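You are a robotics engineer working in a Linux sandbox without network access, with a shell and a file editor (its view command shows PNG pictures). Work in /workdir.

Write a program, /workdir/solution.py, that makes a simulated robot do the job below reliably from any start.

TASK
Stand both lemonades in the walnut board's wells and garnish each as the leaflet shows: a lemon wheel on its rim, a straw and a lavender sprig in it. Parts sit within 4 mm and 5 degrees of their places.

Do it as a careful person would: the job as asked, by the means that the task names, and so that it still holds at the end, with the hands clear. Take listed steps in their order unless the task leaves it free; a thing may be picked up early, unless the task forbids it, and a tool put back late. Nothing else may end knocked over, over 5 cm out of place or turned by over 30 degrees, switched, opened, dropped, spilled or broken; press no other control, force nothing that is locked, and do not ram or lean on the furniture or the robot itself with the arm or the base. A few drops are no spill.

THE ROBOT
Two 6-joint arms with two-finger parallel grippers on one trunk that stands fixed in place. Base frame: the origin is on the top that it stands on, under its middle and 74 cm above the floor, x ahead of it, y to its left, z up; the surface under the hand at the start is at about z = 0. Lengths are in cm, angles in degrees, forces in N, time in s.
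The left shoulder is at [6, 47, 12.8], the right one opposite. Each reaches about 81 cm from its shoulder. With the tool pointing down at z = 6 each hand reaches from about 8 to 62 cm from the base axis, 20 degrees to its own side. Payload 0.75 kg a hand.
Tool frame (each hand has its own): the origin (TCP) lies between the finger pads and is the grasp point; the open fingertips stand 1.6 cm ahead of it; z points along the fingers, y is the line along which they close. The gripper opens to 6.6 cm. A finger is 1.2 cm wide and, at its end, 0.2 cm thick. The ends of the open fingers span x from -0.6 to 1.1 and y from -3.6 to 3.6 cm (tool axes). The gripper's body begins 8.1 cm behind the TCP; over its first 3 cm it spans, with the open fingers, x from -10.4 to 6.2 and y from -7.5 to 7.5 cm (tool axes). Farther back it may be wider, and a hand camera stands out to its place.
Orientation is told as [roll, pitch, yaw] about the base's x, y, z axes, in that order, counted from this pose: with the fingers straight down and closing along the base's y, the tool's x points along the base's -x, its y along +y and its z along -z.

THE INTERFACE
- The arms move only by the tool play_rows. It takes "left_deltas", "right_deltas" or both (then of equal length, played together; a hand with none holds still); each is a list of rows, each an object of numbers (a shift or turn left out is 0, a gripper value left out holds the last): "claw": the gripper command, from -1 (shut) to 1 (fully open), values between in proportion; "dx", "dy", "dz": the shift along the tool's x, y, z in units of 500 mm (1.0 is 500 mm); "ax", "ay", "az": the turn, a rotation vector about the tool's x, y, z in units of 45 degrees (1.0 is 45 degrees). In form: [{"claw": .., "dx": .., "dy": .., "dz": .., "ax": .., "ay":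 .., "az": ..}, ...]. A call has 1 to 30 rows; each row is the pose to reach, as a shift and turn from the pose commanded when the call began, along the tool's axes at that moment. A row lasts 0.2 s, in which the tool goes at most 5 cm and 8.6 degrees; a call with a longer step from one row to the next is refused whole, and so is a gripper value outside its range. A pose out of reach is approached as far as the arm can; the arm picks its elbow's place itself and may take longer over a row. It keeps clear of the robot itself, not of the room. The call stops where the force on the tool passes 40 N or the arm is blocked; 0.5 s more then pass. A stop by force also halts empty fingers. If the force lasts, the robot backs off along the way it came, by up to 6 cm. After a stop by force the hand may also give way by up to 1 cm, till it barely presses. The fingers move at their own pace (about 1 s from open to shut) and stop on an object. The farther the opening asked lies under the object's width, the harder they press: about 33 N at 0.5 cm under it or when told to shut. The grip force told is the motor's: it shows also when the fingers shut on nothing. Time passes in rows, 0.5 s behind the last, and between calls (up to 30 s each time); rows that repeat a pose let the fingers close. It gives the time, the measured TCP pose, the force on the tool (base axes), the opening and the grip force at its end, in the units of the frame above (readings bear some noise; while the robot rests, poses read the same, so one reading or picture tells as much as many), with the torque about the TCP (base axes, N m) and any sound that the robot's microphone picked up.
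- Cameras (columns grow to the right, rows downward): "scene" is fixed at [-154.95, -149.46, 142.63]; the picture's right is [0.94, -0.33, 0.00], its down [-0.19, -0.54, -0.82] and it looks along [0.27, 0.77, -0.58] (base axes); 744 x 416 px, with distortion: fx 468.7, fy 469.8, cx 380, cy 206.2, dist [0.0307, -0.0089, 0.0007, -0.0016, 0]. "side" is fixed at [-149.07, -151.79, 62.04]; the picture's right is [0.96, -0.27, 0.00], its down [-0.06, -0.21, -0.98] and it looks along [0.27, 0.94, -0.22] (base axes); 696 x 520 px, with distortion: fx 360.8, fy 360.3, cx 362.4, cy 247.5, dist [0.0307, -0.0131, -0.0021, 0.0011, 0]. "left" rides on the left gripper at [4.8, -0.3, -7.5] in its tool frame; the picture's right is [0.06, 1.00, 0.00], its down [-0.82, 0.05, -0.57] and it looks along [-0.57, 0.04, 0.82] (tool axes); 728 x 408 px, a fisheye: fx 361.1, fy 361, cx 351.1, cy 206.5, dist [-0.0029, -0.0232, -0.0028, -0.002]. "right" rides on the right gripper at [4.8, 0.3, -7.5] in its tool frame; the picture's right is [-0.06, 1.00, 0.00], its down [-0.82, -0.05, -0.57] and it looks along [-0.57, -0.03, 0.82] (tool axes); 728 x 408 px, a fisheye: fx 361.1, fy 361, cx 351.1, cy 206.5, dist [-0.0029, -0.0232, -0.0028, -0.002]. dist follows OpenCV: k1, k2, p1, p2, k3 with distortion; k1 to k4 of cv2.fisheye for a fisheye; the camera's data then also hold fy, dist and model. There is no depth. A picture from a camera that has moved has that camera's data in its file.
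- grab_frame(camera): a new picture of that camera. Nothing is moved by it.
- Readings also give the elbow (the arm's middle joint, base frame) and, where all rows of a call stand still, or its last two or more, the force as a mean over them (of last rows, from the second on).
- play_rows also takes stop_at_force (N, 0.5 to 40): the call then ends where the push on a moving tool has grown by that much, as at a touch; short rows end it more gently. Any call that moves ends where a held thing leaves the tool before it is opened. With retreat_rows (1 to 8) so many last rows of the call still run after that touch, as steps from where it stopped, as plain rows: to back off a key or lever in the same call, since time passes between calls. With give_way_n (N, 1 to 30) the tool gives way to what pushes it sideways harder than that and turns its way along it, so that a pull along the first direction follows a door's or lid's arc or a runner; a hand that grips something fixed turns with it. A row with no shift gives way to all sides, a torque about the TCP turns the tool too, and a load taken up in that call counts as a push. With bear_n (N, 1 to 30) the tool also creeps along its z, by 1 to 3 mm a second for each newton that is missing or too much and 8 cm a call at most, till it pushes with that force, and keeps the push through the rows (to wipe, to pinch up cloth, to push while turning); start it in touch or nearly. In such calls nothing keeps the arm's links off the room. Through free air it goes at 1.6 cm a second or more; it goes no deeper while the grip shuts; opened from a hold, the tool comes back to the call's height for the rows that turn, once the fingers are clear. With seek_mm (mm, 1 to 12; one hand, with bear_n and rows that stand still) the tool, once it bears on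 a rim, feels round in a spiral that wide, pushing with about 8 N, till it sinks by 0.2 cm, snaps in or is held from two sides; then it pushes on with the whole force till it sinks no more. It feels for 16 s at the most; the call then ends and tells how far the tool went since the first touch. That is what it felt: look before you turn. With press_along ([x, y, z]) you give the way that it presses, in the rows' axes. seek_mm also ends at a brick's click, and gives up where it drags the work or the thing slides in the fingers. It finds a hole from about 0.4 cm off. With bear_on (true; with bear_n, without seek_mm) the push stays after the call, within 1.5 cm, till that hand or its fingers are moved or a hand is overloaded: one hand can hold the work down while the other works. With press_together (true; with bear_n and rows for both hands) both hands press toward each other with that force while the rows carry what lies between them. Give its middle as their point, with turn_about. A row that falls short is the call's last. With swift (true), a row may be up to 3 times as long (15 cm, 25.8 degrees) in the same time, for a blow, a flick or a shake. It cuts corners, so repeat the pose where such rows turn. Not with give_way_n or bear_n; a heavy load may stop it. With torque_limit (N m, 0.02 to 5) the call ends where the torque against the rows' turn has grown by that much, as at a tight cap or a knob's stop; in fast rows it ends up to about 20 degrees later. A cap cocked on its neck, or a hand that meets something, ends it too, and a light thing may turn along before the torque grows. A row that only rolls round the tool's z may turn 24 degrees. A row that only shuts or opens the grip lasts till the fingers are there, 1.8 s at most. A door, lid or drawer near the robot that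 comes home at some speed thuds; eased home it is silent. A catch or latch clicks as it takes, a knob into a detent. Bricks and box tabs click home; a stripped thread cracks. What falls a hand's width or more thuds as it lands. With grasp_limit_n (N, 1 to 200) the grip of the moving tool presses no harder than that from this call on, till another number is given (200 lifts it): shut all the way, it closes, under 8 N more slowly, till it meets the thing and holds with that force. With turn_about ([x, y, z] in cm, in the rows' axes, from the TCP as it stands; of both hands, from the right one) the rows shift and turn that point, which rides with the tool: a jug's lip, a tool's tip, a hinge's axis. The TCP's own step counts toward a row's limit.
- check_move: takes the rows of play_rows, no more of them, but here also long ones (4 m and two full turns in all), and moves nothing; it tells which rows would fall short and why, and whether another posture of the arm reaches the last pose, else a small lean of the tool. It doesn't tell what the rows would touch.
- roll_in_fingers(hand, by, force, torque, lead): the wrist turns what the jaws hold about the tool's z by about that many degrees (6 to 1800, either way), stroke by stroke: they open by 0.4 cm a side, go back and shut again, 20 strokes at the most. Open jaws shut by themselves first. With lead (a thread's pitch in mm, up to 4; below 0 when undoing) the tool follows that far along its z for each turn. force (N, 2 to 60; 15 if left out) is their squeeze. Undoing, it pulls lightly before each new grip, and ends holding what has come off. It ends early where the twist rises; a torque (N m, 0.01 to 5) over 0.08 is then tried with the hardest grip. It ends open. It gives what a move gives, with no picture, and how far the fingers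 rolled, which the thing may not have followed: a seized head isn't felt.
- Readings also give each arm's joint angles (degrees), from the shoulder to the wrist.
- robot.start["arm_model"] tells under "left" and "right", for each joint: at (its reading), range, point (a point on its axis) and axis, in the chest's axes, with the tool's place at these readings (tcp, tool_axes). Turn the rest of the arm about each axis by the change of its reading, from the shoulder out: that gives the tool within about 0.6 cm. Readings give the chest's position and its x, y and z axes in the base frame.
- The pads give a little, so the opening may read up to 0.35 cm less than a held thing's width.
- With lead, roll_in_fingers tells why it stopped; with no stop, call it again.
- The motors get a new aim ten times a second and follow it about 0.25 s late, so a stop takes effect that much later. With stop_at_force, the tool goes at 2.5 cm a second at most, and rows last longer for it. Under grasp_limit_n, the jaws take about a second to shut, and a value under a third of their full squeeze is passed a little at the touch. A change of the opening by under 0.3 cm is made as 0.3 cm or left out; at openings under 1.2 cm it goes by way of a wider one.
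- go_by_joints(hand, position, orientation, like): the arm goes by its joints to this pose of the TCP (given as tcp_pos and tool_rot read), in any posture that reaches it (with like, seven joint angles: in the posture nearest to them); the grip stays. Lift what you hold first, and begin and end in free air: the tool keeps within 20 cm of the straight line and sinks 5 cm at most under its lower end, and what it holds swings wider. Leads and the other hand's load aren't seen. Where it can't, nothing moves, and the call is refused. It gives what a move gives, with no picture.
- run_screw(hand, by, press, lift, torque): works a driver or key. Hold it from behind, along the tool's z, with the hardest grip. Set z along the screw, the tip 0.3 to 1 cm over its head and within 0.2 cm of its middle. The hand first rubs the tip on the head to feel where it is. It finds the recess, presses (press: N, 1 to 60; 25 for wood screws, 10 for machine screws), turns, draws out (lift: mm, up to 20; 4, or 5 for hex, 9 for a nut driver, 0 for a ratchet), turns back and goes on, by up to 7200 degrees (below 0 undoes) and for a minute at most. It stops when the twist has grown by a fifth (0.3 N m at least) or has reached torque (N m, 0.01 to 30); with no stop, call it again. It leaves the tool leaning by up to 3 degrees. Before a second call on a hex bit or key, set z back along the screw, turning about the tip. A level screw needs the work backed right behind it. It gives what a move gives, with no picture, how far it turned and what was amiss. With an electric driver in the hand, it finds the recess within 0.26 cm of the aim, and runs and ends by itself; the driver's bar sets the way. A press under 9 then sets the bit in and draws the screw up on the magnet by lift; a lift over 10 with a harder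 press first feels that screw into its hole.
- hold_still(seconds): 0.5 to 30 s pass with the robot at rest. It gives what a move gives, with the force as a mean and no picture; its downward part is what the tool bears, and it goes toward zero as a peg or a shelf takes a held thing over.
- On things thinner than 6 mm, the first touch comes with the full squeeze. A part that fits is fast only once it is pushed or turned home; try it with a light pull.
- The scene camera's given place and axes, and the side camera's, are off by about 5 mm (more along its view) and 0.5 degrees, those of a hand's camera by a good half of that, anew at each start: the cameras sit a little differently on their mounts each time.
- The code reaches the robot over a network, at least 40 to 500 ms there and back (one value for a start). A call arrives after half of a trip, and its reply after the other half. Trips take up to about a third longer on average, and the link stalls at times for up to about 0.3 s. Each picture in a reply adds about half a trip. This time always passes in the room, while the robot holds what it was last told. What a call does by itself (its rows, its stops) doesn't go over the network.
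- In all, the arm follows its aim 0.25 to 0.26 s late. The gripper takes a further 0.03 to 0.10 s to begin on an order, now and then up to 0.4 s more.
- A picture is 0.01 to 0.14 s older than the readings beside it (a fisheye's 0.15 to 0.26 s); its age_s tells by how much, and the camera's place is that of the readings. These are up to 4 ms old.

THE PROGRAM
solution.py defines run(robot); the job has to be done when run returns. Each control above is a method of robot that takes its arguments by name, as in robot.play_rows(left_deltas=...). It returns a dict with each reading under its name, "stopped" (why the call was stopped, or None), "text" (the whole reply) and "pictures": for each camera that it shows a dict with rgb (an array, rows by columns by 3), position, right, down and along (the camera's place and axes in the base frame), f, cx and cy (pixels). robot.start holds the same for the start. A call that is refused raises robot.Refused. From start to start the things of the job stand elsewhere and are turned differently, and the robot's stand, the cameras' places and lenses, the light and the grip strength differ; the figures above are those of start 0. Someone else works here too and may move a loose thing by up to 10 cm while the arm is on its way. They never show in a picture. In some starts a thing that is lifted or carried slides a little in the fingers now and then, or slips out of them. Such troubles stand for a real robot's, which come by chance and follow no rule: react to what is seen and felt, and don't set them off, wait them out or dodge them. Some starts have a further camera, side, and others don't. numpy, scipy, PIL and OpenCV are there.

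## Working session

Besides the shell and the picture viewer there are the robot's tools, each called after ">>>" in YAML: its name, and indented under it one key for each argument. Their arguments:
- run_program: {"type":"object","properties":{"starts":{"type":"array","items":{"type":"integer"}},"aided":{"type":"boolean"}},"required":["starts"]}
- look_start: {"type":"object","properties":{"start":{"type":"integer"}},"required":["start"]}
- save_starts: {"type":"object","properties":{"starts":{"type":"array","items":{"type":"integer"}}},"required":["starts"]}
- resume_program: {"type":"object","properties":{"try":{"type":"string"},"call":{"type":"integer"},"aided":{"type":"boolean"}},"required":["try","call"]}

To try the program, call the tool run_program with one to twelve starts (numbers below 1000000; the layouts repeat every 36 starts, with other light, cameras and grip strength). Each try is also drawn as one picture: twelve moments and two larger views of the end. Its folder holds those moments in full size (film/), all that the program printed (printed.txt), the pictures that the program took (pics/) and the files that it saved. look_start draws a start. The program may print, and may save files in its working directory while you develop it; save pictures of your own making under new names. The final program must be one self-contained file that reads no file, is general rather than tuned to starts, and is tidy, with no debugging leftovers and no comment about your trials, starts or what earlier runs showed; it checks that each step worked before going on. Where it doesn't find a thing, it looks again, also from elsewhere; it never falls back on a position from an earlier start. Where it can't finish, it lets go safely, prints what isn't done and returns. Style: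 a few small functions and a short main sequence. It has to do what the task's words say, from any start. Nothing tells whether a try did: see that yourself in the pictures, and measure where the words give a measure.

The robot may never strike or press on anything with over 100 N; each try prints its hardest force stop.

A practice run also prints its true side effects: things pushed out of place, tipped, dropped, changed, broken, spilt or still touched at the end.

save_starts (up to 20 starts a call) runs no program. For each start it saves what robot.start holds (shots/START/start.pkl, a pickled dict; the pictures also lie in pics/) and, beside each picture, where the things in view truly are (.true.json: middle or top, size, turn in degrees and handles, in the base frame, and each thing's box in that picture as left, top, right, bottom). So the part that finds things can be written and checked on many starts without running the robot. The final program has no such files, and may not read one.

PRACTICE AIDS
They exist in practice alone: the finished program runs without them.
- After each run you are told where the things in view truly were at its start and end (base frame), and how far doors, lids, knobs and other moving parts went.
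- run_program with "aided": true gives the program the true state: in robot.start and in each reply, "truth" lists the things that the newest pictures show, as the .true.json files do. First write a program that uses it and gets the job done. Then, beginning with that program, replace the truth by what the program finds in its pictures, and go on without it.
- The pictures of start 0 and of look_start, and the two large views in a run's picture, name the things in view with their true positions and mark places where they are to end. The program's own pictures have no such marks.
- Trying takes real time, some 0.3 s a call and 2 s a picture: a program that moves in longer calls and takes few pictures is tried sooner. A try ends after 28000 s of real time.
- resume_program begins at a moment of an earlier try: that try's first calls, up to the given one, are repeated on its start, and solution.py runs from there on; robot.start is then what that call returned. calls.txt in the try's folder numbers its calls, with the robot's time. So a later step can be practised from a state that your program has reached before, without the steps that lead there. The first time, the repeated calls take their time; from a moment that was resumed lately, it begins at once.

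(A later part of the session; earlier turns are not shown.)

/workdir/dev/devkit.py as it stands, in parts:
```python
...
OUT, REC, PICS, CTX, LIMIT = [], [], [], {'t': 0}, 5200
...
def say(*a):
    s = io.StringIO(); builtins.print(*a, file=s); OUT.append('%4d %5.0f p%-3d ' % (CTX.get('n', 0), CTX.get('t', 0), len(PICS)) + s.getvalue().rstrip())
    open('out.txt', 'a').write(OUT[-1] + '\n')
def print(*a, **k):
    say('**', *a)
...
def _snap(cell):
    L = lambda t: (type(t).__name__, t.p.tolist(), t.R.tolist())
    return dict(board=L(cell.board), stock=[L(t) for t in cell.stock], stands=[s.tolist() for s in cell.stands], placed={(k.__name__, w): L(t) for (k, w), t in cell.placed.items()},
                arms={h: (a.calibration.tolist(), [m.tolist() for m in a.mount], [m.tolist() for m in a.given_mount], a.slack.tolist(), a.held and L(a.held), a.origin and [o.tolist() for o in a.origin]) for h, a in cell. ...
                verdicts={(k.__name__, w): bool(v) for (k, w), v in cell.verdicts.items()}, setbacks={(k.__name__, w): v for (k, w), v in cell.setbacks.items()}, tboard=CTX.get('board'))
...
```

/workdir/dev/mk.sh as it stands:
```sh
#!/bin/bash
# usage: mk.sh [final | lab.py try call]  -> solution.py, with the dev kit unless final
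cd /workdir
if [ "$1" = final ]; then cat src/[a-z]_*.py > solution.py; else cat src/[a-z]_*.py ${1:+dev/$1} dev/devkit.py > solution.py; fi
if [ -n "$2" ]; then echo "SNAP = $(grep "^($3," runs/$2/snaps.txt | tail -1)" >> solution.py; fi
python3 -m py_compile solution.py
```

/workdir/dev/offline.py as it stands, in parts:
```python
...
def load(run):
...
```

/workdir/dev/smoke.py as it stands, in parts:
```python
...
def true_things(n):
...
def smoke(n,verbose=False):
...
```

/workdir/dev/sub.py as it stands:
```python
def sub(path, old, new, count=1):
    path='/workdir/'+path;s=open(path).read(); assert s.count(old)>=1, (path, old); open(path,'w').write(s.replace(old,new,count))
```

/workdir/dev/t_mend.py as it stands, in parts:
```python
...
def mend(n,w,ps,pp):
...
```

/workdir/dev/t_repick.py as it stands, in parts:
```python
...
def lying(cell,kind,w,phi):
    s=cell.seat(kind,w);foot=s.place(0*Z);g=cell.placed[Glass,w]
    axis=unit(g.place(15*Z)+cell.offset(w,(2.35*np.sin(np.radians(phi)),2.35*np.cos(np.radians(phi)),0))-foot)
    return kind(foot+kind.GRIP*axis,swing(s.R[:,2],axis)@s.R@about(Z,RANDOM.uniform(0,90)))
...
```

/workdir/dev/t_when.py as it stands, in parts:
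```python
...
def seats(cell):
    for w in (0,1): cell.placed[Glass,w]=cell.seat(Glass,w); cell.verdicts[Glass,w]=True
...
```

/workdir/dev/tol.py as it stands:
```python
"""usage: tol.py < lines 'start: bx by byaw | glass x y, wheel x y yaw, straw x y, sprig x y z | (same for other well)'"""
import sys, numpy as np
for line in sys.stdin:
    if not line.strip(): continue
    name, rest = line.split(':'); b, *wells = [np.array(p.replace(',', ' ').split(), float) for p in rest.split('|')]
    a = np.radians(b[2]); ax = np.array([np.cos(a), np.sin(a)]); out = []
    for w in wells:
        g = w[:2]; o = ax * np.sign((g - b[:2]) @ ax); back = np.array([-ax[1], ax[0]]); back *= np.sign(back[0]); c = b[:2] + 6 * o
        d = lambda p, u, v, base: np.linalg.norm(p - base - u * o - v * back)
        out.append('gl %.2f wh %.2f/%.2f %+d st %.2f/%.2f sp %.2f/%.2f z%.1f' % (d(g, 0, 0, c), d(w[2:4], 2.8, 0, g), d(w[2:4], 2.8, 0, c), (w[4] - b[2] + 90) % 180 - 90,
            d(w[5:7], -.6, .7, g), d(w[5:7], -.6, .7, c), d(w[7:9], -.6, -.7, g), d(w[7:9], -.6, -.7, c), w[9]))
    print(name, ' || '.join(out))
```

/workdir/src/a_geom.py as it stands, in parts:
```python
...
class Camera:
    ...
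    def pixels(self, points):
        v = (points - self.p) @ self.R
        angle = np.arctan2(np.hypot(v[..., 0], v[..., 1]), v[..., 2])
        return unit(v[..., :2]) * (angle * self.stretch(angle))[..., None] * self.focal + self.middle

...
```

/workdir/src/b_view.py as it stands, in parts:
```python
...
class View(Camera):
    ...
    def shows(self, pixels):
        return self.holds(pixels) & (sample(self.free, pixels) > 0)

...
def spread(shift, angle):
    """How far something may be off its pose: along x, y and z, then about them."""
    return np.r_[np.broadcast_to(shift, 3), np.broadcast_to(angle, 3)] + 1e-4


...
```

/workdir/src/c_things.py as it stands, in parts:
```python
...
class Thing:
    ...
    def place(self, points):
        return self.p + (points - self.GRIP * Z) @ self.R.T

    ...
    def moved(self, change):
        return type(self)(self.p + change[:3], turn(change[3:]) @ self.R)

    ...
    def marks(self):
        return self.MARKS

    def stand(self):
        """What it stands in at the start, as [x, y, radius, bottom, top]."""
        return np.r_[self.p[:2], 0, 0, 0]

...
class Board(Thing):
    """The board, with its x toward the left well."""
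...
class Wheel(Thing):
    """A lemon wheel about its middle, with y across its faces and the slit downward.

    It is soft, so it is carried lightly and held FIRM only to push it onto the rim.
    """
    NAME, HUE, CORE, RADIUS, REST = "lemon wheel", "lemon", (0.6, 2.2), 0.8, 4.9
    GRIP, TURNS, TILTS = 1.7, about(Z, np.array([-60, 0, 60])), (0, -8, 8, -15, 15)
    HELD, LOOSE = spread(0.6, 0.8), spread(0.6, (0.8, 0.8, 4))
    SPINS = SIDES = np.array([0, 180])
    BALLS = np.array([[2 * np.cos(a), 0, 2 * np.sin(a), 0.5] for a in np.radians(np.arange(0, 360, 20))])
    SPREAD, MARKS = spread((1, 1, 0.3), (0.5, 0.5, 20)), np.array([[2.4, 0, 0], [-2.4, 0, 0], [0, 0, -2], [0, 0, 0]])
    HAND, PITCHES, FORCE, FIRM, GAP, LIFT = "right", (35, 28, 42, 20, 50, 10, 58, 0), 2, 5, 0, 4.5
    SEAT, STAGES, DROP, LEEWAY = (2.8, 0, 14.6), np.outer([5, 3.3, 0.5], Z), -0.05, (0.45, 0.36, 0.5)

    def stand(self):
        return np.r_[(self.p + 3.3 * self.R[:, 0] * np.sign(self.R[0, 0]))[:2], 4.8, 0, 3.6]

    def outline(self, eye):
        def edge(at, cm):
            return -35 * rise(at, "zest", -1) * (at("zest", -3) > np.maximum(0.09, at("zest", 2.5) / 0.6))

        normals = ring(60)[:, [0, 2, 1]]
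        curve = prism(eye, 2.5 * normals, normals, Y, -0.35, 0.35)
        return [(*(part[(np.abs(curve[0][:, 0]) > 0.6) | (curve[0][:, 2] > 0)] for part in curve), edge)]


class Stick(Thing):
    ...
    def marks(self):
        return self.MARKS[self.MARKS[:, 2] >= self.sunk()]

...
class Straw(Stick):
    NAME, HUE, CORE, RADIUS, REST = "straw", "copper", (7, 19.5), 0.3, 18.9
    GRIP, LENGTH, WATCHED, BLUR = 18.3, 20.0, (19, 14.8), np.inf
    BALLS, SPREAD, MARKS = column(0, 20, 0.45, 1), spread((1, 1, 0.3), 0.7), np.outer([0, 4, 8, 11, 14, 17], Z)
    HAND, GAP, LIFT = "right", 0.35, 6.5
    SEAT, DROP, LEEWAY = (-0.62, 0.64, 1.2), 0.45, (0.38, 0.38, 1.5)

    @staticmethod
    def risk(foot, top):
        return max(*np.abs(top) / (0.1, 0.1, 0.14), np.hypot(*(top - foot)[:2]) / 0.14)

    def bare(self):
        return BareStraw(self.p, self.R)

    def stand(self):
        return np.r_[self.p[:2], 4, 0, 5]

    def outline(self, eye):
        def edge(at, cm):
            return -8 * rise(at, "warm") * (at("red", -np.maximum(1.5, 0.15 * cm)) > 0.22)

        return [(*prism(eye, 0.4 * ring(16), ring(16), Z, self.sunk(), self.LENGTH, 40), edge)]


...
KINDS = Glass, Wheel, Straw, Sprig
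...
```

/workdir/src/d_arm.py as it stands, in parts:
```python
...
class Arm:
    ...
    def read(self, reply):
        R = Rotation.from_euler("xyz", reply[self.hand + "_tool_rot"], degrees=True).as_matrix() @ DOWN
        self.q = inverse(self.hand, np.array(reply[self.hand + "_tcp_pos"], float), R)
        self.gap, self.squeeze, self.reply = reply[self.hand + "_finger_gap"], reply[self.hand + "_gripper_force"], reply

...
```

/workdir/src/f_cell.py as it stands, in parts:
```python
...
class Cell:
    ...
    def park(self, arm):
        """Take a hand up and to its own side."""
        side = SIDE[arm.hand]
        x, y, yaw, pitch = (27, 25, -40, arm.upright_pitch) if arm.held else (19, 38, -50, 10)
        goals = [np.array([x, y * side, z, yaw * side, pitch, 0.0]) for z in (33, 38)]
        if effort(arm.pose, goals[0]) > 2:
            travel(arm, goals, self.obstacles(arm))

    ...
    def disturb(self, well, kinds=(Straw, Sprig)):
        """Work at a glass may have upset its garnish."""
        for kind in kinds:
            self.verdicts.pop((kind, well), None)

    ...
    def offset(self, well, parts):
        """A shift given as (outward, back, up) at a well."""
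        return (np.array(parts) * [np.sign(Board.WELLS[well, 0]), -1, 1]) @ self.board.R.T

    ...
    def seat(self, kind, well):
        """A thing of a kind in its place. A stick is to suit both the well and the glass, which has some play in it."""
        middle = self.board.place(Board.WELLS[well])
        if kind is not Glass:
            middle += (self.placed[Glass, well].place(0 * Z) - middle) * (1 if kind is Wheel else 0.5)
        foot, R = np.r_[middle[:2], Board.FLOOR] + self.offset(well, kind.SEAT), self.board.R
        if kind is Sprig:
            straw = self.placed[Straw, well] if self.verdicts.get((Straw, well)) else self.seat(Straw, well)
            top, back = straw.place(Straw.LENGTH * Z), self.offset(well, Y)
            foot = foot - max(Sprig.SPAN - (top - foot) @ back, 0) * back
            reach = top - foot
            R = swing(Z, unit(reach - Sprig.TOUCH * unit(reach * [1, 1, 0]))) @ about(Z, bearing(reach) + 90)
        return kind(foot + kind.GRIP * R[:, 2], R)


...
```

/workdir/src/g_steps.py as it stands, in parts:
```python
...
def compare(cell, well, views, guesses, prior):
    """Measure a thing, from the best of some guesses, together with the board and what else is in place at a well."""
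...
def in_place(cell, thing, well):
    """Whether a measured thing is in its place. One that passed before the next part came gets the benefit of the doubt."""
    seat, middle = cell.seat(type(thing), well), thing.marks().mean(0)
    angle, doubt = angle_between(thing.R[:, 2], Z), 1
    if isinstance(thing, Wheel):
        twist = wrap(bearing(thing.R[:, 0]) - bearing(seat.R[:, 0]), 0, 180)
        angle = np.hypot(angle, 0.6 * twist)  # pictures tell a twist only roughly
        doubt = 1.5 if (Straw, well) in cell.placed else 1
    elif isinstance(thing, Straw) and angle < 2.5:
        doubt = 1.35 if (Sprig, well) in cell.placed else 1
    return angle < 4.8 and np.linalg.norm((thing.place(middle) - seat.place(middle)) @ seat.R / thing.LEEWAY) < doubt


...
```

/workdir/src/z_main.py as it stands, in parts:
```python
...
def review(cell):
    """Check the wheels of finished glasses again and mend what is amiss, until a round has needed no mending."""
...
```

```bash
cd /workdir; python3 dev/tol.py < dev/r93.txt; python3 dev/tol.py < dev/r102.txt; cat > /tmp/t13.py <<'E'
exec(open('/tmp/t12.py').read().split('for w in (0,1):\n    r=np')[0])
for n in map(int,sys.argv[1:]):
    cell,V=load(f'131_start{n}'); ks=V.keys
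    for i in range(len(ks)-8,len(ks)-24,-4):
        part=ks[i-4:i]; hands=[V(k).arm.hand[0] for k in part]
        if not (hands[0]==hands[1]==hands[2]!=hands[3]): break
        views=[V(k) for k in part[2::-1]+part[3:]]
        for w in (0,1):
            seats(cell); M=np.array([cell.offset(w,X),cell.offset(w,Y)]); c=cell.board.place(Board.WELLS[w]); o=[]
            if sum(v.shows(v.pixels(cell.seat(Straw,w).place(np.outer([12,15,19],Z)))).all() for v in views[:3])<3: continue
            for K,goal,h,j in ((Straw,[-.6,.7],10,4),(Sprig,[-.6,-.7],11.5,6)):
                try:
                    t=compare(cell,w,views,[cell.seat(K,w)],K.LOOSE); m=t.marks().mean(0)
                    o.append(f'{K.__name__} seen {M@(t.place(m)-c)-goal} true {TR[n,w][j:j+2]}')
                except Trouble as e: o.append(str(e))
            print(n,w,part[0],*o,'glass',M@(cell.placed[Glass,w].place(0*Z)-c),TR[n,w][:2],flush=True)
E
export OMP_NUM_THREADS=1 OPENBLAS_NUM_THREADS=1
time (python3 /tmp/t13.py 73 77 79 80 87 91 > /tmp/a.txt & python3 /tmp/t13.py 92 97 98 124 125 129 > /tmp/b.txt; wait); cat /tmp/a.txt /tmp/b.txt
```

```text
37 gl 0.10 wh 0.10/0.14 +0 st 0.22/0.20 sp 0.22/0.28 z13.5 || gl 0.28 wh 0.10/0.22 +0 st 0.10/0.22 sp 0.10/0.36 z13.5
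41 gl 0.20 wh 0.19/0.18 +1 st 0.18/0.28 sp 0.10/0.26 z13.5 || gl 0.06 wh 0.10/0.10 +1 st 0.30/0.35 sp 0.35/0.40 z13.5
43 gl 0.07 wh 0.08/0.14 -1 st 0.21/0.28 sp 0.15/0.14 z13.5 || gl 0.22 wh 0.04/0.17 +1 st 0.25/0.44 sp 0.13/0.33 z13.5
44 gl 0.23 wh 0.21/0.35 -2 st 0.14/0.09 sp 0.24/0.41 z13.5 || gl 0.14 wh 0.10/0.11 -1 st 0.07/0.20 sp 0.08/0.20 z13.5
51 gl 0.09 wh 0.09/0.11 +0 st 0.11/0.13 sp 0.21/0.12 z13.5 || gl 0.25 wh 0.26/0.48 -5 st 0.21/0.19 sp 0.24/0.38 z13.5
55 gl 0.18 wh 0.18/0.32 +0 st 0.18/0.07 sp 0.21/0.21 z13.5 || gl 0.24 wh 0.16/0.16 +0 st 0.17/0.06 sp 0.31/0.31 z13.5
56 gl 0.19 wh 0.09/0.28 +1 st 0.28/0.22 sp 0.06/0.14 z13.5 || gl 0.14 wh 0.13/0.03 -1 st 0.29/0.26 sp 0.25/0.33 z13.5
62 gl 0.28 wh 0.02/0.30 +0 st 0.27/0.22 sp 0.29/0.12 z13.5 || gl 0.14 wh 0.25/0.12 +1 st 0.12/0.17 sp 0.17/0.03 z13.5
66 gl 0.15 wh 0.15/0.28 +2 st 0.28/0.35 sp 0.35/0.41 z13.5 || gl 0.16 wh 0.15/0.12 +0 st 0.17/0.10 sp 0.14/0.19 z13.5
67 gl 0.06 wh 0.16/0.18 +1 st 0.21/0.18 sp 0.17/0.14 z13.5 || gl 0.06 wh 0.06/0.04 +1 st 0.11/0.06 sp 0.04/0.09 z13.5
68 gl 0.18 wh 0.07/0.25 +0 st 0.20/0.04 sp 0.43/0.25 z13.5 || gl 0.15 wh 0.07/0.19 +0 st 0.07/0.11 sp 0.26/0.18 z13.5
70 gl 0.11 wh 0.10/0.14 +0 st 0.03/0.09 sp 0.18/0.20 z13.5 || gl 0.01 wh 0.10/0.09 +1 st 0.08/0.09 sp 0.36/0.37 z13.5
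72 gl 0.20 wh 0.10/0.18 +0 st 0.08/0.14 sp 0.07/0.14 z13.5 || gl 0.08 wh 0.19/0.20 +1 st 0.21/0.18 sp 0.39/0.34 z13.3
74 gl 0.12 wh 0.09/0.03 -1 st 0.16/0.05 sp 0.15/0.14 z13.5 || gl 0.02 wh 0.13/0.14 -1 st 0.15/0.14 sp 0.16/0.14 z13.5
75 gl 0.02 wh 0.18/0.18 +1 st 0.18/0.19 sp 0.15/0.13 z13.5 || gl 0.09 wh 0.11/0.19 +0 st 0.09/0.18 sp 0.05/0.13 z13.5
76 gl 0.15 wh 0.14/0.16 -1 st 0.18/0.03 sp 0.14/0.07 z13.5 || gl 0.17 wh 0.17/0.05 +0 st 0.17/0.03 sp 0.15/0.03 z13.5
78 gl 0.22 wh 0.20/0.22 +0 st 0.10/0.14 sp 0.22/0.14 z13.5 || gl 0.10 wh 0.10/0.20 -1 st 0.00/0.10 sp 0.10/0.00 z13.5
81 gl 0.23 wh 0.12/0.34 -1 st 0.14/0.16 sp 0.16/0.14 z13.5 || gl 0.06 wh 0.27/0.22 -1 st 0.14/0.16 sp 0.12/0.07 z13.5
73 0 1126 Straw seen [ 0.08 -0.2 ] true [ 0.1 -0.1] Sprig seen [-0.09 -0.  ] true [0.1 0. ] glass [-0.12 -0.05] [0.  0.1]
73 1 1126 Straw seen [-0.06 -0.02] true [ 0. -0.] Sprig seen [-0.25  0.22] true [0. 0.] glass [ 0.05 -0.04] [0. 0.]
73 0 1111 Straw seen [ 0.24 -0.15] true [ 0.1 -0.1] Sprig seen [ 0.06 -0.01] true [0.1 0. ] glass [0.11 0.01] [0.  0.1]
77 0 1017 Straw seen [ 0.1  -0.32] true [ 0.09 -0.27] Sprig seen [-0.15 -0.11] true [-0.06 -0.16] glass [-0.05 -0.16] [-0.05 -0.06]
77 1 1017 Straw seen [ 0.09 -0.28] true [ 0.05 -0.18] Sprig seen [-0.08 -0.05] true [-0.02 -0.12] glass [ 0.27 -0.12] [0.14 0.01]
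77 0 1003 Straw seen [ 0.21 -0.2 ] true [ 0.09 -0.27] Sprig seen [0.14 0.06] true [-0.06 -0.16] glass [ 0.07 -0.01] [-0.05 -0.06]
79 1 1068 Straw seen [0.09 0.03] true [0.02 0.1 ] Sprig seen [0.07 0.08] true [-0.03 -0.03] glass [ 0.35 -0.08] [0.18 0.11]
79 0 1053 Straw seen [ 0.11 -0.16] true [-0.1  -0.09] Sprig seen [0.23 0.07] true [ 0.31 -0.03] glass [ 0.1  -0.06] [-0.06  0.04]
79 1 1053 Straw seen [-0.15  0.11] true [0.02 0.1 ] Sprig seen [-0.09 -0.09] true [-0.03 -0.03] glass [0.03 0.06] [0.18 0.11]
80 1 1128 Straw seen [0.02 0.07] true [-0.07  0.08] Sprig seen [0.06 0.32] true [0.01 0.14] glass [0.28 0.1 ] [0.13 0.11]
80 0 1114 Straw seen [0.26 0.05] true [ 0.06 -0.01] Sprig seen [0.15 0.23] true [0.07 0.09] glass [0.1  0.32] [-0.02  0.26]
80 1 1114 Straw seen [-0.14  0.12] true [-0.07  0.08] Sprig seen [-0.1   0.29] true [0.01 0.14] glass [0.07 0.14] [0.13 0.11]
87 1 1039 Straw seen [-0.   -0.14] true [-0.06 -0.1 ] Sprig seen [0.34 0.11] true [0.1  0.14] glass [0.32 0.04] [0.16 0.12]
87 0 1024 Straw seen [ 0.05 -0.13] true [-0.09 -0.18] Sprig seen [0.14 0.01] true [ 0.08 -0.08] glass [0.08 0.01] [0.02 0.05]
91 1 1529 Straw seen [-0.18 -0.06] true [-0.25 -0.06] Sprig seen [-0.04  0.01] true [ 0.04 -0.15] glass [ 0.04 -0.15] [ 0.02 -0.05]
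91 0 1513 Straw seen [-0.02 -0.14] true [-0.11 -0.09] Sprig seen [0.04 0.05] true [0.06 0.02] glass [ 0.02 -0.  ] [-0.08  0.03]
92 1 994 Straw seen [ 0.11 -0.01] true [ 0.06 -0.08] Sprig seen [0.14 0.21] true [0.17 0.01] glass [0.21 0.07] [0.22 0.07]
92 0 979 Straw seen [ 0.06 -0.09] true [-0.13 -0.13] Sprig seen [0.12 0.08] true [-0.14 -0.03] glass [ 0.11 -0.1 ] [-0.08 -0.09]
97 0 1010 Straw seen [-0.03 -0.05] true [0.04 0.02] Sprig seen [0.16 0.19] true [0.18 0.11] glass [-0.02  0.05] [0.01 0.09]
97 1 1010 Straw seen [-0.25 -0.03] true [-0.23 -0.03] Sprig seen [-0.18  0.23] true [-0.15 -0.03] glass [0.06 0.1 ] [0.1  0.12]
97 0 994 Straw seen [ 0.12 -0.06] true [0.04 0.02] Sprig seen [0.15 0.15] true [0.18 0.11] glass [0.16 0.02] [0.01 0.09]
98 0 1010 Straw seen [-0.07  0.12] true [-0.11 -0.07] Sprig seen [0.04 0.36] true [-0.03 -0.01] glass [-0.11  0.06] [-0.17 -0.1 ]
98 1 1010 Straw seen [0.23 0.17] true [0.16 0.13] Sprig seen [-0.04  0.31] true [-0.11  0.07] glass [0.3  0.07] [0.14 0.03]
98 0 996 Straw seen [0.17 0.18] true [-0.11 -0.07] Sprig seen [0.16 0.31] true [-0.03 -0.01] glass [0.1  0.09] [-0.17 -0.1 ]
124 1 1251 Straw seen [0.01 0.06] true [-0.15  0.04] Sprig seen [0.21 0.21] true [0.13 0.16] glass [0.15 0.  ] [0.04 0.14]
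124 0 1236 Straw seen [ 0.02 -0.1 ] true [-0.06 -0.04] Sprig seen [-0.15  0.14] true [-0.05 -0.05] glass [-0.04 -0.01] [-0.13  0.08]
125 1 1086 Straw seen [-0.08 -0.03] true [-0.09  0.05] Sprig seen [-0.16  0.09] true [-0.13  0.15] glass [ 0.05 -0.13] [ 0.03 -0.03]
125 0 1072 Straw seen [ 0.21 -0.51] true [ 0.   -0.43] Sprig seen [ 0.09 -0.29] true [ 0.05 -0.44] glass [ 0.13 -0.25] [-0.05 -0.18]
129 1 1033 Straw seen [ 0.12 -0.31] true [-0.01 -0.21] Sprig seen [ 0.11 -0.13] true [-0.07 -0.11] glass [ 0.35 -0.16] [0.1  0.01]
129 0 1018 Straw seen [0.11 0.1 ] true [0.04 0.21] Sprig seen [-0.29  0.42] true [-0.02  0.11] glass [0.06 0.07] [0.01 0.19]
real	0m20.363s
user	0m38.140s
sys	0m0.329s
```

```bash
cd /workdir; python3 - <<'E'
exec(open('dev/sub.py').read())
sub('src/c_things.py','spread(0.6, (0.8, 0.8, 4))','spread(0.6, (0.8, 0.8, 5))')
sub('src/c_things.py','-0.05, (0.45, 0.36, 0.5)','-0.05, (0.45, 0.3, 0.5)')
sub('src/c_things.py','0.45, (0.38, 0.38, 1.5)','0.45, (0.34, 0.32, 1.5)')
sub('src/g_steps.py','''        angle = np.hypot(angle, 0.6 * twist)  # pictures tell a twist only roughly
        doubt = 1.5 if (Straw, well) in cell.placed else 1
    elif isinstance(thing, Straw) and angle < 2.5:
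        doubt = 1.35 if (Sprig, well) in cell.placed else 1
''','''        angle = np.hypot(angle, 1.1 * twist)  # pictures understate a twist
        doubt = 1.5 if (Straw, well) in cell.placed else 1
    elif isinstance(thing, Straw) and angle < 2.5:
        doubt = 1.55 if (Sprig, well) in cell.placed else 1
''')
sub('src/f_cell.py','''        """A thing of a kind in its place. A stick is to suit both the well and the glass, which has some play in it."""
        middle = self.board.place(Board.WELLS[well])
        if kind is not Glass:
            middle += (self.placed[Glass, well].place(0 * Z) - middle) * (1 if kind is Wheel else 0.5)
''','''        """A thing of a kind in its place. Garnish is to suit both the well and the glass, which has some play in it."""
        middle = self.board.place(Board.WELLS[well])
        if kind is not Glass:
            play = (self.placed[Glass, well].place(0 * Z) - middle) @ self.board.R
            middle += self.board.R @ (play * [1 if kind is Wheel else 0.5, 0.5, 0])
''')
E
cat > dev/mk80.py <<'E'
exec(open('/workdir/dev/t_when.py').read())
exec(open('/workdir/dev/smoke.py').read().split('def smoke')[0].split("Cell0=Cell")[1])
cell,V=load('131_start80');seats(cell)
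for k in KINDS[1:]:
    for w in (0,1): cell.placed[k,w]=cell.seat(k,w);cell.verdicts[k,w]=True
board,things=true_things(80);cell.stands=[t.stand()[None] for t in things];CTX={}
exec('def _snap'+open('/workdir/dev/devkit.py').read().split('def _snap')[1].split('def snap')[0])
print('SNAP =',(1107,_snap(cell)))
E
cat > dev/lab14.py <<'E'


def lab(cell):
    review(cell)
    for arm in cell.arms.values(): cell.park(arm)
    say('verdicts', {k.__name__ + str(w): bool(v) for (k, w), v in cell.verdicts.items()}, dict((k.__name__ + str(w), v) for (k, w), v in cell.setbacks.items()))
E
cat dev/t_mend.py | head -60; grep -n "LIMIT" dev/devkit.py | head -2
```

```text
exec(open('/workdir/dev/t_repick.py').read().split("if __name__=='__main__':\n  for")[0])
def mend(n,w,ps,pp):
    G=globals();cell=setup(n);log=[];low=[9,'']
    G.update(sight=lambda v,t,p:t,compare=lambda c,w,v,g,p:g[0],survey=lambda *a:None,plumb=lambda c,v,s:s,crept=lambda h,*a:h,drift=lambda *a:(0,0),search=lambda *a:log.append('SEARCH'),print=lambda *a,**k:log.extend(x for x in map(str,a) if 'not in its' not in x))
    if ps is not None: cell.placed[Straw,w]=lying(cell,Straw,w,ps)
    cell.placed[Sprig,w]=lying(cell,Sprig,w,pp);cell.disturb(w)
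    def play(s,poses):
        others=[as_obstacle(*x.balls()) for (k,at),x in cell.placed.items() if at!=w]
        c=clearance(s,poses,others).min()
        if c<low[0]: low[:]=c,log[-1] if log else ''
        play0(s,poses)
    def take(cell,arm,known,well,prior): log.append(f'{known.NAME[:3]}-{arm.hand[0]}');take0(cell,arm,known,well,prior)
    def put_back(cell,arm):
        put0(cell,arm);log.append('rest%s'%(cell.offset(w,[X,Y])@(cell.placed[Sprig,w].p-cell.placed[Glass,w].p)).round(1))
    Arm.play=play;G.update(take=take,put_back=put_back)
    assemble(cell);Arm.play=play0
    __builtins__.print(n,w,ps,pp,'OK' if sum(map(bool,cell.verdicts.values()))==8 else 'FAIL','t %.0f'%cell.arms['left'].robot.t,'low %.1f'%low[0],low[1],'|',*log[:14],flush=True)
play0,take0,put0=Arm.play,take,put_back
for n in map(int,sys.argv[1:]):
    rng=np.random.default_rng(n)
    for w in (0,1): mend(n,w,int(rng.uniform(-180,180) if rng.random()<.5 else rng.uniform(-70,70)),int(rng.uniform(-75,75)))
6:OUT, REC, PICS, CTX, LIMIT = [], [], [], {'t': 0}, 5200
20:            if CTX['t'] > LIMIT: raise RuntimeError('time cap')
```

```bash
cd /workdir; python3 - <<'E'
s=open('dev/t_mend.py').read()
s=s.replace('''    if ps is not None: cell.placed[Straw,w]=lying(cell,Straw,w,ps)
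    cell.placed[Sprig,w]=lying(cell,Sprig,w,pp);cell.disturb(w)
''','''    cell.placed[Wheel,w]=cell.placed[Wheel,w].moved(np.r_[0,0,0,0,0,ps]);cell.disturb(w,[Wheel])
''').replace("if at!=w]","if at!=w or issubclass(k,Stick)]").replace("mend(n,w,int(rng.uniform(-180,180) if rng.random()<.5 else rng.uniform(-70,70)),int(rng.uniform(-75,75)))","mend(n,w,int(rng.choice([-7,7])),0)")
open('dev/t_rewheel.py','w').write(s)
E
export OMP_NUM_THREADS=1 OPENBLAS_NUM_THREADS=1
time (timeout 280 python3 dev/t_rewheel.py 80 1 4 7 10 > /tmp/a.txt 2>&1 & timeout 280 python3 dev/t_rewheel.py 15 20 26 29 33 > /tmp/b.txt 2>&1; wait); cat /tmp/a.txt /tmp/b.txt | cut -c1-400
```

```text
80 0 7 0 OK t 179 low 0.4 lem-l | lem-l
80 1 7 0 OK t 201 low 0.4 lem-r | lem-r
1 0 -7 0 OK t 167 low 0.4 lem-l | lem-l
1 1 7 0 OK t 176 low 0.4 lem-r | lem-r
4 0 7 0 OK t 179 low 0.4 lem-l | lem-l
4 1 7 0 OK t 199 low 0.4 lem-r | lem-r
7 0 7 0 OK t 199 low 0.4 lem-l | lem-l
7 1 7 0 OK t 175 low 0.4 lem-r | lem-r
10 0 7 0 OK t 186 low 0.4 lem-l | lem-l
10 1 7 0 OK t 173 low 0.4 lem-r | lem-r
15 0 7 0 OK t 192 low 0.4 lem-l | lem-l
15 1 7 0 OK t 178 low 0.4 lem-r | lem-r
20 0 7 0 OK t 193 low 0.4 lem-l | lem-l
20 1 -7 0 OK t 168 low 0.4 lem-r | lem-r
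26 0 7 0 OK t 173 low 0.4 lem-l | lem-l
26 1 -7 0 OK t 201 low 0.4 lem-r | lem-r
29 0 7 0 OK t 188 low 0.4 lem-l | lem-l
29 1 -7 0 OK t 191 low 0.4 lem-r | lem-r
33 0 7 0 OK t 185 low 0.4 lem-l | lem-l
33 1 -7 0 OK t 180 low 0.4 lem-r | lem-r
real	2m21.270s
user	4m24.784s
sys	0m3.821s
```

```bash
cd /workdir; dev/mk.sh lab14.py; python3 dev/mk80.py >> solution.py; python3 -m py_compile solution.py && tail -c 300 solution.py
```

```text
9, -0.5752943114598235, 0.8179459582775576]]], [0.0, 0.0, 0.0, 0.0, 0.0, 0.0], None, None)}, 'verdicts': {('Glass', 0): True, ('Glass', 1): True, ('Wheel', 0): True, ('Wheel', 1): True, ('Straw', 0): True, ('Straw', 1): True, ('Sprig', 0): True, ('Sprig', 1): True}, 'setbacks': {}, 'tboard': None})
```

>>> resume_program:
  try: "131_start80"
  call: 1107
  aided: true

```text
start 80: the program ran to its end; ended at 2538 s after 377 calls; force stops 0; side effects: none; picture: runs/134_start80/film.png
truly, at the start (base frame, cm): walnut serving board middle [23.8, 0.3, 0.9], turned -67.0 degrees; slim lemonade glass middle [0.2, 19.8, 7.5], turned -96.0 degrees; slit lemon wheel middle [9.9, -24.8, 3.2], turned -30.0 degrees; copper straw middle [28.0, -19.5, 10.6], turned -118.0 degrees; cut lavender sprig middle [27.7, 19.5, 11.2], turned -91.0 degrees; slim lemonade glass middle [9.9, 24.4, 7.5], turned -85.0 degrees; slit lemon wheel middle [7.1, -29.6, 3.2], turned -30.0 degrees; copper straw middle [25.3, -24.4, 10.6], turned -118.0 degrees; cut lavender sprig middle [15.9, 31.7, 11.2], turned -108.0 degrees; white bud vase middle [27.1, 22.0, 3.5], turned -90.0 degrees; bamboo straw holder middle [26.7, -22.0, 2.5], turned -118.0 degrees; leaflet middle [47.2, 5.1, 13.3], turned -93.0 degrees; white bud vase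 middle [15.5, 34.3, 3.5], turned -106.0 degrees; steel garnish dish middle [11.4, -28.9, 1.8], turned -120.0 degrees
truly, at the end (base frame, cm): walnut serving board middle [23.8, 0.3, 0.9], turned -67.0 degrees; slim lemonade glass middle [26.3, -5.3, 8.3], turned -18.0 degrees; slit lemon wheel middle [27.4, -7.9, 15.4], turned -68.0 degrees; copper straw middle [26.7, -4.3, 12.0], turned -116.0 degrees; cut lavender sprig middle [25.4, -4.9, 13.5], turned 0.0 degrees; slim lemonade glass middle [21.7, 5.9, 8.3], turned -102.0 degrees; slit lemon wheel middle [20.8, 8.4, 15.4], turned 114.0 degrees; copper straw middle [22.3, 5.6, 12.0], turned -94.0 degrees; cut lavender sprig middle [21.2, 5.1, 13.5], turned 143.0 degrees; white bud vase middle [15.6, 34.3, 3.5], turned -106.0 degrees; steel garnish dish middle [11.4, -28.9, 1.8], turned -120.0 degrees; bamboo straw holder middle [26.7, -22.0, 2.5], turned -118.0 degrees; white bud vase middle [27.1, 22.0, 3.5], turned -90.0 degrees
```

```bash
cd /workdir; cp solution.py /tmp/lab14_solution.py; cp old/final_F.py solution.py; grep -v "settle" runs/134_start80/out.txt | cut -c1-260
```

```text
1109     0 p2   ADVANCE Wheel 0 {}
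1109     0 p2    INSPECT
1123  1924 p6     compare #0 Wheel at [21.21  8.5  15.5 ] tilt 0.22 yaw 113.5 | err [-0.12 -0.01  0.1 ] true tilt 2 yawerr 0.8 | q 56:65/64:65/44:65/0:0 48:87/87:122/106:155/54:56 59:96/63:124/66:110/0:0 30:96/44:96/55:96/0:0 44:70/51:67/44:59/0:0 sd 0.05 0.77
1123  1924 p6     in_place Wheel 0 YES [-0.09 -0.16  0.1 ]
1123  1924 p6   ADVANCE Wheel 1 {}
1123  1924 p6    INSPECT
1137  1947 p10    compare #1 Wheel at [27.71 -7.91 15.56] tilt 0.13 yaw 119.8 | err [-0.03 -0.08  0.16] true tilt 2 yawerr 0.1 | q 34:65/46:65/28:65/0:0 52:131/68:118/27:85/47:87 70:124/62:119/61:124/31:42 54:96/63:96/74:96/2:9 44:70/18:70/36:70/10:11 sd 0.05 
1137  1947 p10    in_place Wheel 1 NO [0.02 0.04 0.15]
1149  1967 p13    compare #2 Wheel at [27.71 -7.89 15.59] tilt 0.28 yaw 120.1 | err [-0.03 -0.07  0.19] true tilt 2 yawerr 0.4 | q 33:65/30:65/37:51/34:65/48:65/28:65/0:0 56:134/73:146/64:115/52:131/67:117/27:85/47:87 63:124/64:124/65:100/70:124/60:119/64:124/
1149  1967 p13    in_place Wheel 1 NO [0.02 0.05 0.19]
1149  1967 p13  ** the right lemon wheel is not in its place
1149  1967 p13  ADVANCE Wheel 1 {'Whe1': 0}
1149  1967 p13   PICK
1162  1989 p15    sight #3 Wheel at [27.7  -7.77 15.55] tilt 0.95 yaw 118.4 | err [-0.03  0.06  0.15] true tilt 2 yawerr -1.3 | q 57:65/49:65 sd 0.10 0.73
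1167  1998 p16    sight #4 Wheel at [27.79 -7.7  15.6 ] tilt 1.22 yaw 118.6 | err [0.06 0.13 0.2 ] true tilt 2 yawerr -1.1 | q 53:65/57:65/48:65 sd 0.09 0.72
1170  2001 p17    sight #5 Wheel at [27.76 -7.72 15.62] tilt 1.46 yaw 118.7 | err [0.02 0.11 0.22] true tilt 2 yawerr -1.0 | q 48:65/52:65/60:65/47:65 sd 0.08 0.71
1173  2004 p18    sight #6 Wheel at [27.79 -7.82 15.66] tilt 1.64 yaw 118.5 | err [0.05 0.   0.26] true tilt 2 yawerr -1.1 | q 44:65/51:65/52:65/58:65/49:65 sd 0.06 0.71
1176  2011 p18    grip 0 right [ 27.92  -8.12  18.4  119.63  34.48  -1.9 ] F [1.9, 2.6, 1.5] gap 0.39 N 3.6
1177  2014 p18  ADVANCE Straw 1 {}
1177  2014 p18   INSPECT
1198  2045 p25    compare #7 Straw at [26.99 -4.21 12.09] tilt 0.50 | err [-0.06  0.01  0.09] true tilt 0 | q 34:96/73:96/83:96/28:63 86:120/90:128/49:125/18:82 77:124/77:124/76:124/56:79 sd 0.04 0.22
1198  2045 p25    in_place Straw 1 YES [ 0.15 -0.06  0.09]
1198  2045 p25    compare #8 Sprig at [25.68 -4.67 13.62] tilt 2.28 | err [-0.17  0.15  0.12] true tilt 2 | q 45:70/23:70/44:70/28:61 83:120/90:128/48:124/18:81 77:124/78:124/75:124/54:79 37:96/66:96/80:96/27:63 sd 0.05 0.29
1198  2045 p25    in_place Sprig 1 YES [0.12 0.01 0.32]
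1198  2045 p25  ADVANCE Wheel 1 {}
1198  2045 p25   PLACE
1203  2056 p25    grip 0 right [ 27.93  -8.11  22.88 112.79  34.81   0.28] F [0.9, 1.1, -0.4] gap 0.39 N 4.0
1216  2074 p29    compare #9 Wheel at [27.79 -7.65 20.38] tilt 0.58 yaw 112.0 | err [0.06 0.07 0.08] true tilt 2 yawerr -0.6 | q 33:65/37:65/8:38 41:77/72:131/21:82 81:119/70:124/55:78 56:96/65:96/30:78 54:70/43:64/36:43 sd 0.05 0.76
1233  2098 p33    compare #10 Wheel at [27.61 -7.91 18.8 ] tilt 0.98 yaw 113.8 | err [-0.12  0.02  0.1 ] true tilt 2 yawerr 1.1 | q 46:65/34:65/15:37 63:116/27:52/21:86 72:124/66:95/56:79 69:96/70:96/31:59 16:67/50:59/27:42 sd 0.05 0.75
1249  2124 p37    compare #11 Wheel at [27.84 -7.84 15.54] tilt 0.68 yaw 111.9 | err [ 0.01 -0.01  0.14] true tilt 2 yawerr 0.2 | q 36:65/39:65/20:36 91:147/81:121/30:90 65:124/66:124/32:51 45:71/58:96/39:67 41:48/44:70/9:17 sd 0.04 0.75
1249  2124 p37    in_place Wheel 1 YES [0.02 0.01 0.14]
1249  2124 p37    RELEASE Wheel right lean [0.64 0.1 ] believed-true [-0.01  0.01  0.14] true z 15.4 tilt 2
1250  2129 p37    grip 3.0 right [ 28.14  -8.16  18.34 111.37  35.24   1.41] F [1.1, 0.2, 1.1] gap 2.98 N 0.0
1252  2134 p37  ADVANCE Wheel 1 {}
1252  2134 p37   INSPECT
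1266  2154 p41    compare #13 Wheel at [27.78 -7.88 15.49] tilt 0.15 yaw 113.8 | err [-0.05 -0.05  0.09] true tilt 2 yawerr 2.1 | q 41:65/63:65/54:65/48:65 59:121/101:143/86:153/95:148 44:113/63:124/53:113/66:124 sd 0.04 0.74
1266  2154 p41    in_place Wheel 1 YES [ 0.03 -0.04  0.1 ]
1266  2154 p41    compare #14 Straw at [27.08 -4.25 12.07] tilt 0.56 | err [-0.08 -0.03  0.07] true tilt 0 | q 42:96/44:96/82:96/46:71 59:122/102:143/84:153/97:148 48:114/70:124/55:113/65:124 46:65/63:65/54:65/49:65 sd 0.04 0.19
1266  2154 p41    in_place Straw 1 YES [ 0.12 -0.1   0.07]
1266  2154 p41    compare #15 Sprig at [25.8  -4.82 13.58] tilt 2.30 | err [-0.05 -0.01  0.08] true tilt 2 | q 50:63/33:58/31:64/37:47 59:121/102:143/84:153/97:148 47:114/69:124/53:114/66:124 48:65/63:65/55:65/48:65 42:96/45:96/78:96/47:71 sd 0.06 0.41
1266  2154 p41    in_place Sprig 1 YES [-0.   -0.03  0.09]
1266  2154 p41  ADVANCE Straw 0 {}
1266  2154 p41   INSPECT
1280  2176 p45    compare #16 Straw at [22.73  5.88 12.08] tilt 0.58 | err [-0.08  0.17  0.08] true tilt 0 | q 57:96/73:96/89:96/0:0 36:111/89:150/33:89/97:148 52:116/72:124/73:120/20:29 20:65/35:65/41:65/0:0 sd 0.06 0.41
1280  2176 p45    in_place Straw 0 YES [0.2  0.1  0.08]
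1280  2176 p45    compare #17 Sprig at [20.98  8.11 13.12] tilt 10.44 | err [-0.04  0.59 -0.08] true tilt 13 | q 45:70/24:70/48:70/0:0 33:110/89:150/34:90/96:148 54:115/73:124/73:120/22:29 21:65/35:65/42:65/0:0 62:96/65:96/90:96/0:0 sd 0.10 0.97
1280  2176 p45    in_place Sprig 0 NO [ 3.65 -0.64 -0.44]
1292  2199 p48    compare #18 Sprig at [20.96  7.92 13.19] tilt 11.26 | err [-0.06  0.41 -0.01] true tilt 13 | q 37:70/51:70/25:70/45:70/25:70/49:70/0:0 33:110/49:101/84:165/36:110/89:150/33:90/96:148 57:115/59:124/73:124/54:116/72:124/73:120/23:29 28:65/37:60
1292  2199 p48    in_place Sprig 0 NO [ 3.54 -0.58 -0.38]
1292  2199 p48  ** the left lavender sprig is not in its place
1292  2199 p48  ADVANCE Sprig 0 {'Spr0': 0}
1292  2199 p48   PICK
1305  2224 p50    sight #19 Sprig at [21.02  7.75 13.21] tilt 12.66 | err [0.   0.24 0.01] true tilt 13 | q 17:61/31:68 sd 0.13 0.87
1310  2230 p51    sight #20 Sprig at [21.03  7.7  13.34] tilt 13.42 | err [0.01 0.18 0.14] true tilt 13 | q 11:26/15:60/31:68 sd 0.12 0.86
1314  2235 p52    sight #21 Sprig at [20.93  7.63 13.39] tilt 13.43 | err [-0.1   0.11  0.19] true tilt 13 | q 11:27/11:26/17:60/34:67 sd 0.12 0.84
1317  2238 p53    sight #22 Sprig at [21.02  7.7  13.45] tilt 13.06 | err [-0.    0.19  0.25] true tilt 13 | q 13:27/13:27/12:26/16:60/31:67 sd 0.10 0.82
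1319  2243 p53    grip 0 left [  21.27   10.48   24.12 -174.03   57.29   23.03] F [0.4, 0.2, -0.8] gap 0.84 N 18.6
1320  2249 p53  ADVANCE Straw 0 {}
1320  2249 p53   INSPECT
1342  2281 p60    compare #23 Straw at [22.75  5.71 12.03] tilt 0.44 | err [-0.06  0.01  0.03] true tilt 0 | q 65:96/89:96/78:96/0:0 55:92/118:172/84:135/0:0 78:124/74:124/64:115/0:0 37:65/50:65/31:65/0:0 sd 0.05 0.25
1342  2281 p60    in_place Straw 0 YES [0.15 0.09 0.02]
1342  2281 p60  ADVANCE Sprig 0 {}
1342  2281 p60   PLACE
1387  2365 p72    compare #24 Sprig at [23.6  -0.31 14.21] tilt 2.26 | err [-0.08 -0.01  0.31] true tilt 2 | q 50:55/46:70/54:70/37:69/59:70/47:68/18:26 104:149/19:75/71:112/63:107/62:132/66:139/0:0 78:124/76:111/85:124/76:124/79:124/58:124/0:0 41:65/32:65/23:
1387  2365 p72    plumb #25 Sprig at [23.59 -0.31 13.94] tilt 2.52 | err [-0.08 -0.01  0.04] true tilt 2 coarse [1.63 1.81] fine [1.84 1.72] sd [0.08 0.12 0.11] q 76:103/28:88/84:103/63:79/63:103/70:103 [[79, 79, 72, 69, 72, 63], [59, 70, 30, 19, 34, 43]]
1404  2397 p75    BALANCE [ 0.19 -0.02] moved 0.14 gaps 1.34 1.74 pics 73 74 believed-true [-0.15 -0.08  0.17] true z 13.5 tilt 2 | believed-true [-0.15 -0.18  0.17] true z 13.5 tilt 2
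1405  2400 p75    grip 0 left [21.3   5.52 24.9  -4.93 53.95 -1.55] F [-0.2, 0.4, -0.2] gap 0.85 N 6.3
1416  2412 p79    BALANCE [ 0.   -0.03] moved -0.00 gaps 1.36 1.76 pics 77 78 believed-true [-0.12 -0.06  0.17] true z 13.5 tilt 2 | believed-true [-0.12 -0.06  0.17] true z 13.5 tilt 2
1416  2412 p79    risks [1.8, 0.7, 0.7, 1.0, 0.8]
1416  2412 p79    RELEASE Sprig left lean [1.64 0.74] believed-true [-0.12 -0.06  0.17] true z 13.5 tilt 2
1417  2416 p79    grip 3.0 left [21.48  5.49 25.1  -5.68 53.31 -0.83] F [0.4, -0.8, 1.4] gap 3.07 N 0.0
1419  2421 p79  ADVANCE Straw 0 {}
1419  2421 p79   INSPECT
1435  2451 p83    compare #29 Straw at [22.73  5.78 11.82] tilt 0.05 | err [-0.08  0.07 -0.18] true tilt 0 | q 63:96/32:96/63:96/10:24 86:125/72:99/77:152/0:0 77:118/69:121/76:124/0:0 37:65/48:65/36:65/0:0 sd 0.05 0.27
1435  2451 p83    in_place Straw 0 YES [ 0.19  0.1  -0.18]
1435  2451 p83    compare #30 Sprig at [21.62  5.16 13.83] tilt 1.39 | err [-0.09 -0.05  0.33] true tilt 2 | q 53:69/33:70/35:70/16:22 86:125/72:100/77:151/0:0 80:118/72:121/76:124/0:0 37:65/49:65/36:65/0:0 65:96/30:96/66:96/11:24 sd 0.06 0.37
1435  2451 p83    in_place Sprig 0 YES [ 0.05 -0.01  0.34]
1435  2451 p83  ADVANCE Straw 1 {}
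1435  2451 p83   INSPECT
1449  2476 p87    compare #31 Straw at [27.03 -4.23 11.85] tilt 0.39 | err [-0.12 -0.01 -0.15] true tilt 0 | q 69:96/57:96/28:96/25:25 41:118/77:156/64:114/87:126 46:107/71:124/67:104/14:16 21:42/25:65/52:65/0:0 sd 0.04 0.24
1449  2476 p87    in_place Straw 1 YES [ 0.08 -0.11 -0.16]
1449  2476 p87    compare #32 Sprig at [25.74 -4.75 13.73] tilt 2.40 | err [-0.11  0.07  0.23] true tilt 2 | q 40:70/50:70/48:70/9:20 42:118/77:156/64:114/87:125 47:107/68:124/67:104/12:12 22:42/25:65/51:65/0:0 72:96/54:96/28:96/23:23 sd 0.05 0.39
1449  2476 p87    in_place Sprig 1 YES [ 0.08 -0.03  0.11]
1449  2476 p87  ADVANCE Wheel 0 {}
1449  2476 p87   INSPECT
1464  2499 p91    compare #33 Wheel at [21.28  8.57 15.53] tilt 0.72 yaw 113.5 | err [-0.05  0.06  0.13] true tilt 2 yawerr -0.2 | q 28:60/42:65/27:65/57:65 40:104/82:135/80:159/43:118 72:116/71:124/69:124/45:106 57:96/29:96/64:96/48:96 46:70/59:70/38:70/43:70
1464  2499 p91    in_place Wheel 0 YES [-0.06 -0.26  0.13]
1464  2499 p91  ADVANCE Wheel 1 {}
1464  2499 p91   INSPECT
1480  2530 p95    compare #34 Wheel at [27.78 -7.79 15.54] tilt 0.51 yaw 112.6 | err [-0.05  0.03  0.14] true tilt 2 yawerr 0.9 | q 39:65/52:65/52:65/49:59 49:128/103:150/95:124/38:104 63:124/70:124/71:124/53:100 80:91/70:96/30:96/51:96 26:53/17:70/29:61/49:70
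1480  2530 p95    in_place Wheel 1 YES [ 0.01 -0.05  0.15]
1484  2538 p95  verdicts {'Glass0': True, 'Glass1': True, 'Straw0': True, 'Sprig0': True, 'Straw1': True, 'Sprig1': True, 'Wheel0': True, 'Wheel1': True} {'Wheel1': 1, 'Sprig0': 1}
1484  2538 p95  JOB END
1484  2538 p95  real 609 s cpu 55
```

>>> save_starts:
  starts: [37,41,43,44,51,55,56,62,66,67,68,70,72,74,75,76,78,81,65,58]

```text
shots/37: start.pkl, pics/000_scene.true.json, pics/000_right.true.json, pics/000_left.true.json, pics/000_side.true.json
shots/41: start.pkl, pics/000_scene.true.json, pics/000_right.true.json, pics/000_left.true.json, pics/000_side.true.json
shots/43: start.pkl, pics/000_scene.true.json, pics/000_right.true.json, pics/000_left.true.json, pics/000_side.true.json
shots/44: start.pkl, pics/000_scene.true.json, pics/000_right.true.json, pics/000_left.true.json, pics/000_side.true.json
shots/51: start.pkl, pics/000_scene.true.json, pics/000_right.true.json, pics/000_left.true.json, pics/000_side.true.json
shots/55: start.pkl, pics/000_scene.true.json, pics/000_right.true.json, pics/000_left.true.json, pics/000_side.true.json
shots/56: start.pkl, pics/000_scene.true.json, pics/000_right.true.json, pics/000_left.true.json, pics/000_side.true.json
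shots/62: start.pkl, pics/000_scene.true.json, pics/000_right.true.json, pics/000_left.true.json, pics/000_side.true.json
shots/66: start.pkl, pics/000_scene.true.json, pics/000_right.true.json, pics/000_left.true.json, pics/000_side.true.json
shots/67: start.pkl, pics/000_scene.true.json, pics/000_right.true.json, pics/000_left.true.json, pics/000_side.true.json
shots/68: start.pkl, pics/000_scene.true.json, pics/000_right.true.json, pics/000_left.true.json, pics/000_side.true.json
shots/70: start.pkl, pics/000_scene.true.json, pics/000_right.true.json, pics/000_left.true.json, pics/000_side.true.json
shots/72: start.pkl, pics/000_scene.true.json, pics/000_right.true.json, pics/000_left.true.json, pics/000_side.true.json
shots/74: start.pkl, pics/000_scene.true.json, pics/000_right.true.json, pics/000_left.true.json, pics/000_side.true.json
shots/75: start.pkl, pics/000_scene.true.json, pics/000_right.true.json, pics/000_left.true.json, pics/000_side.true.json
shots/76: start.pkl, pics/000_scene.true.json, pics/000_right.true.json, pics/000_left.true.json, pics/000_side.true.json
shots/78: start.pkl, pics/000_scene.true.json, pics/000_right.true.json, pics/000_left.true.json, pics/000_side.true.json
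shots/81: start.pkl, pics/000_scene.true.json, pics/000_right.true.json, pics/000_left.true.json, pics/000_side.true.json
shots/65: start.pkl, pics/000_scene.true.json, pics/000_right.true.json, pics/000_left.true.json, pics/000_side.true.json
shots/58: start.pkl, pics/000_scene.true.json, pics/000_right.true.json, pics/000_left.true.json, pics/000_side.true.json
```

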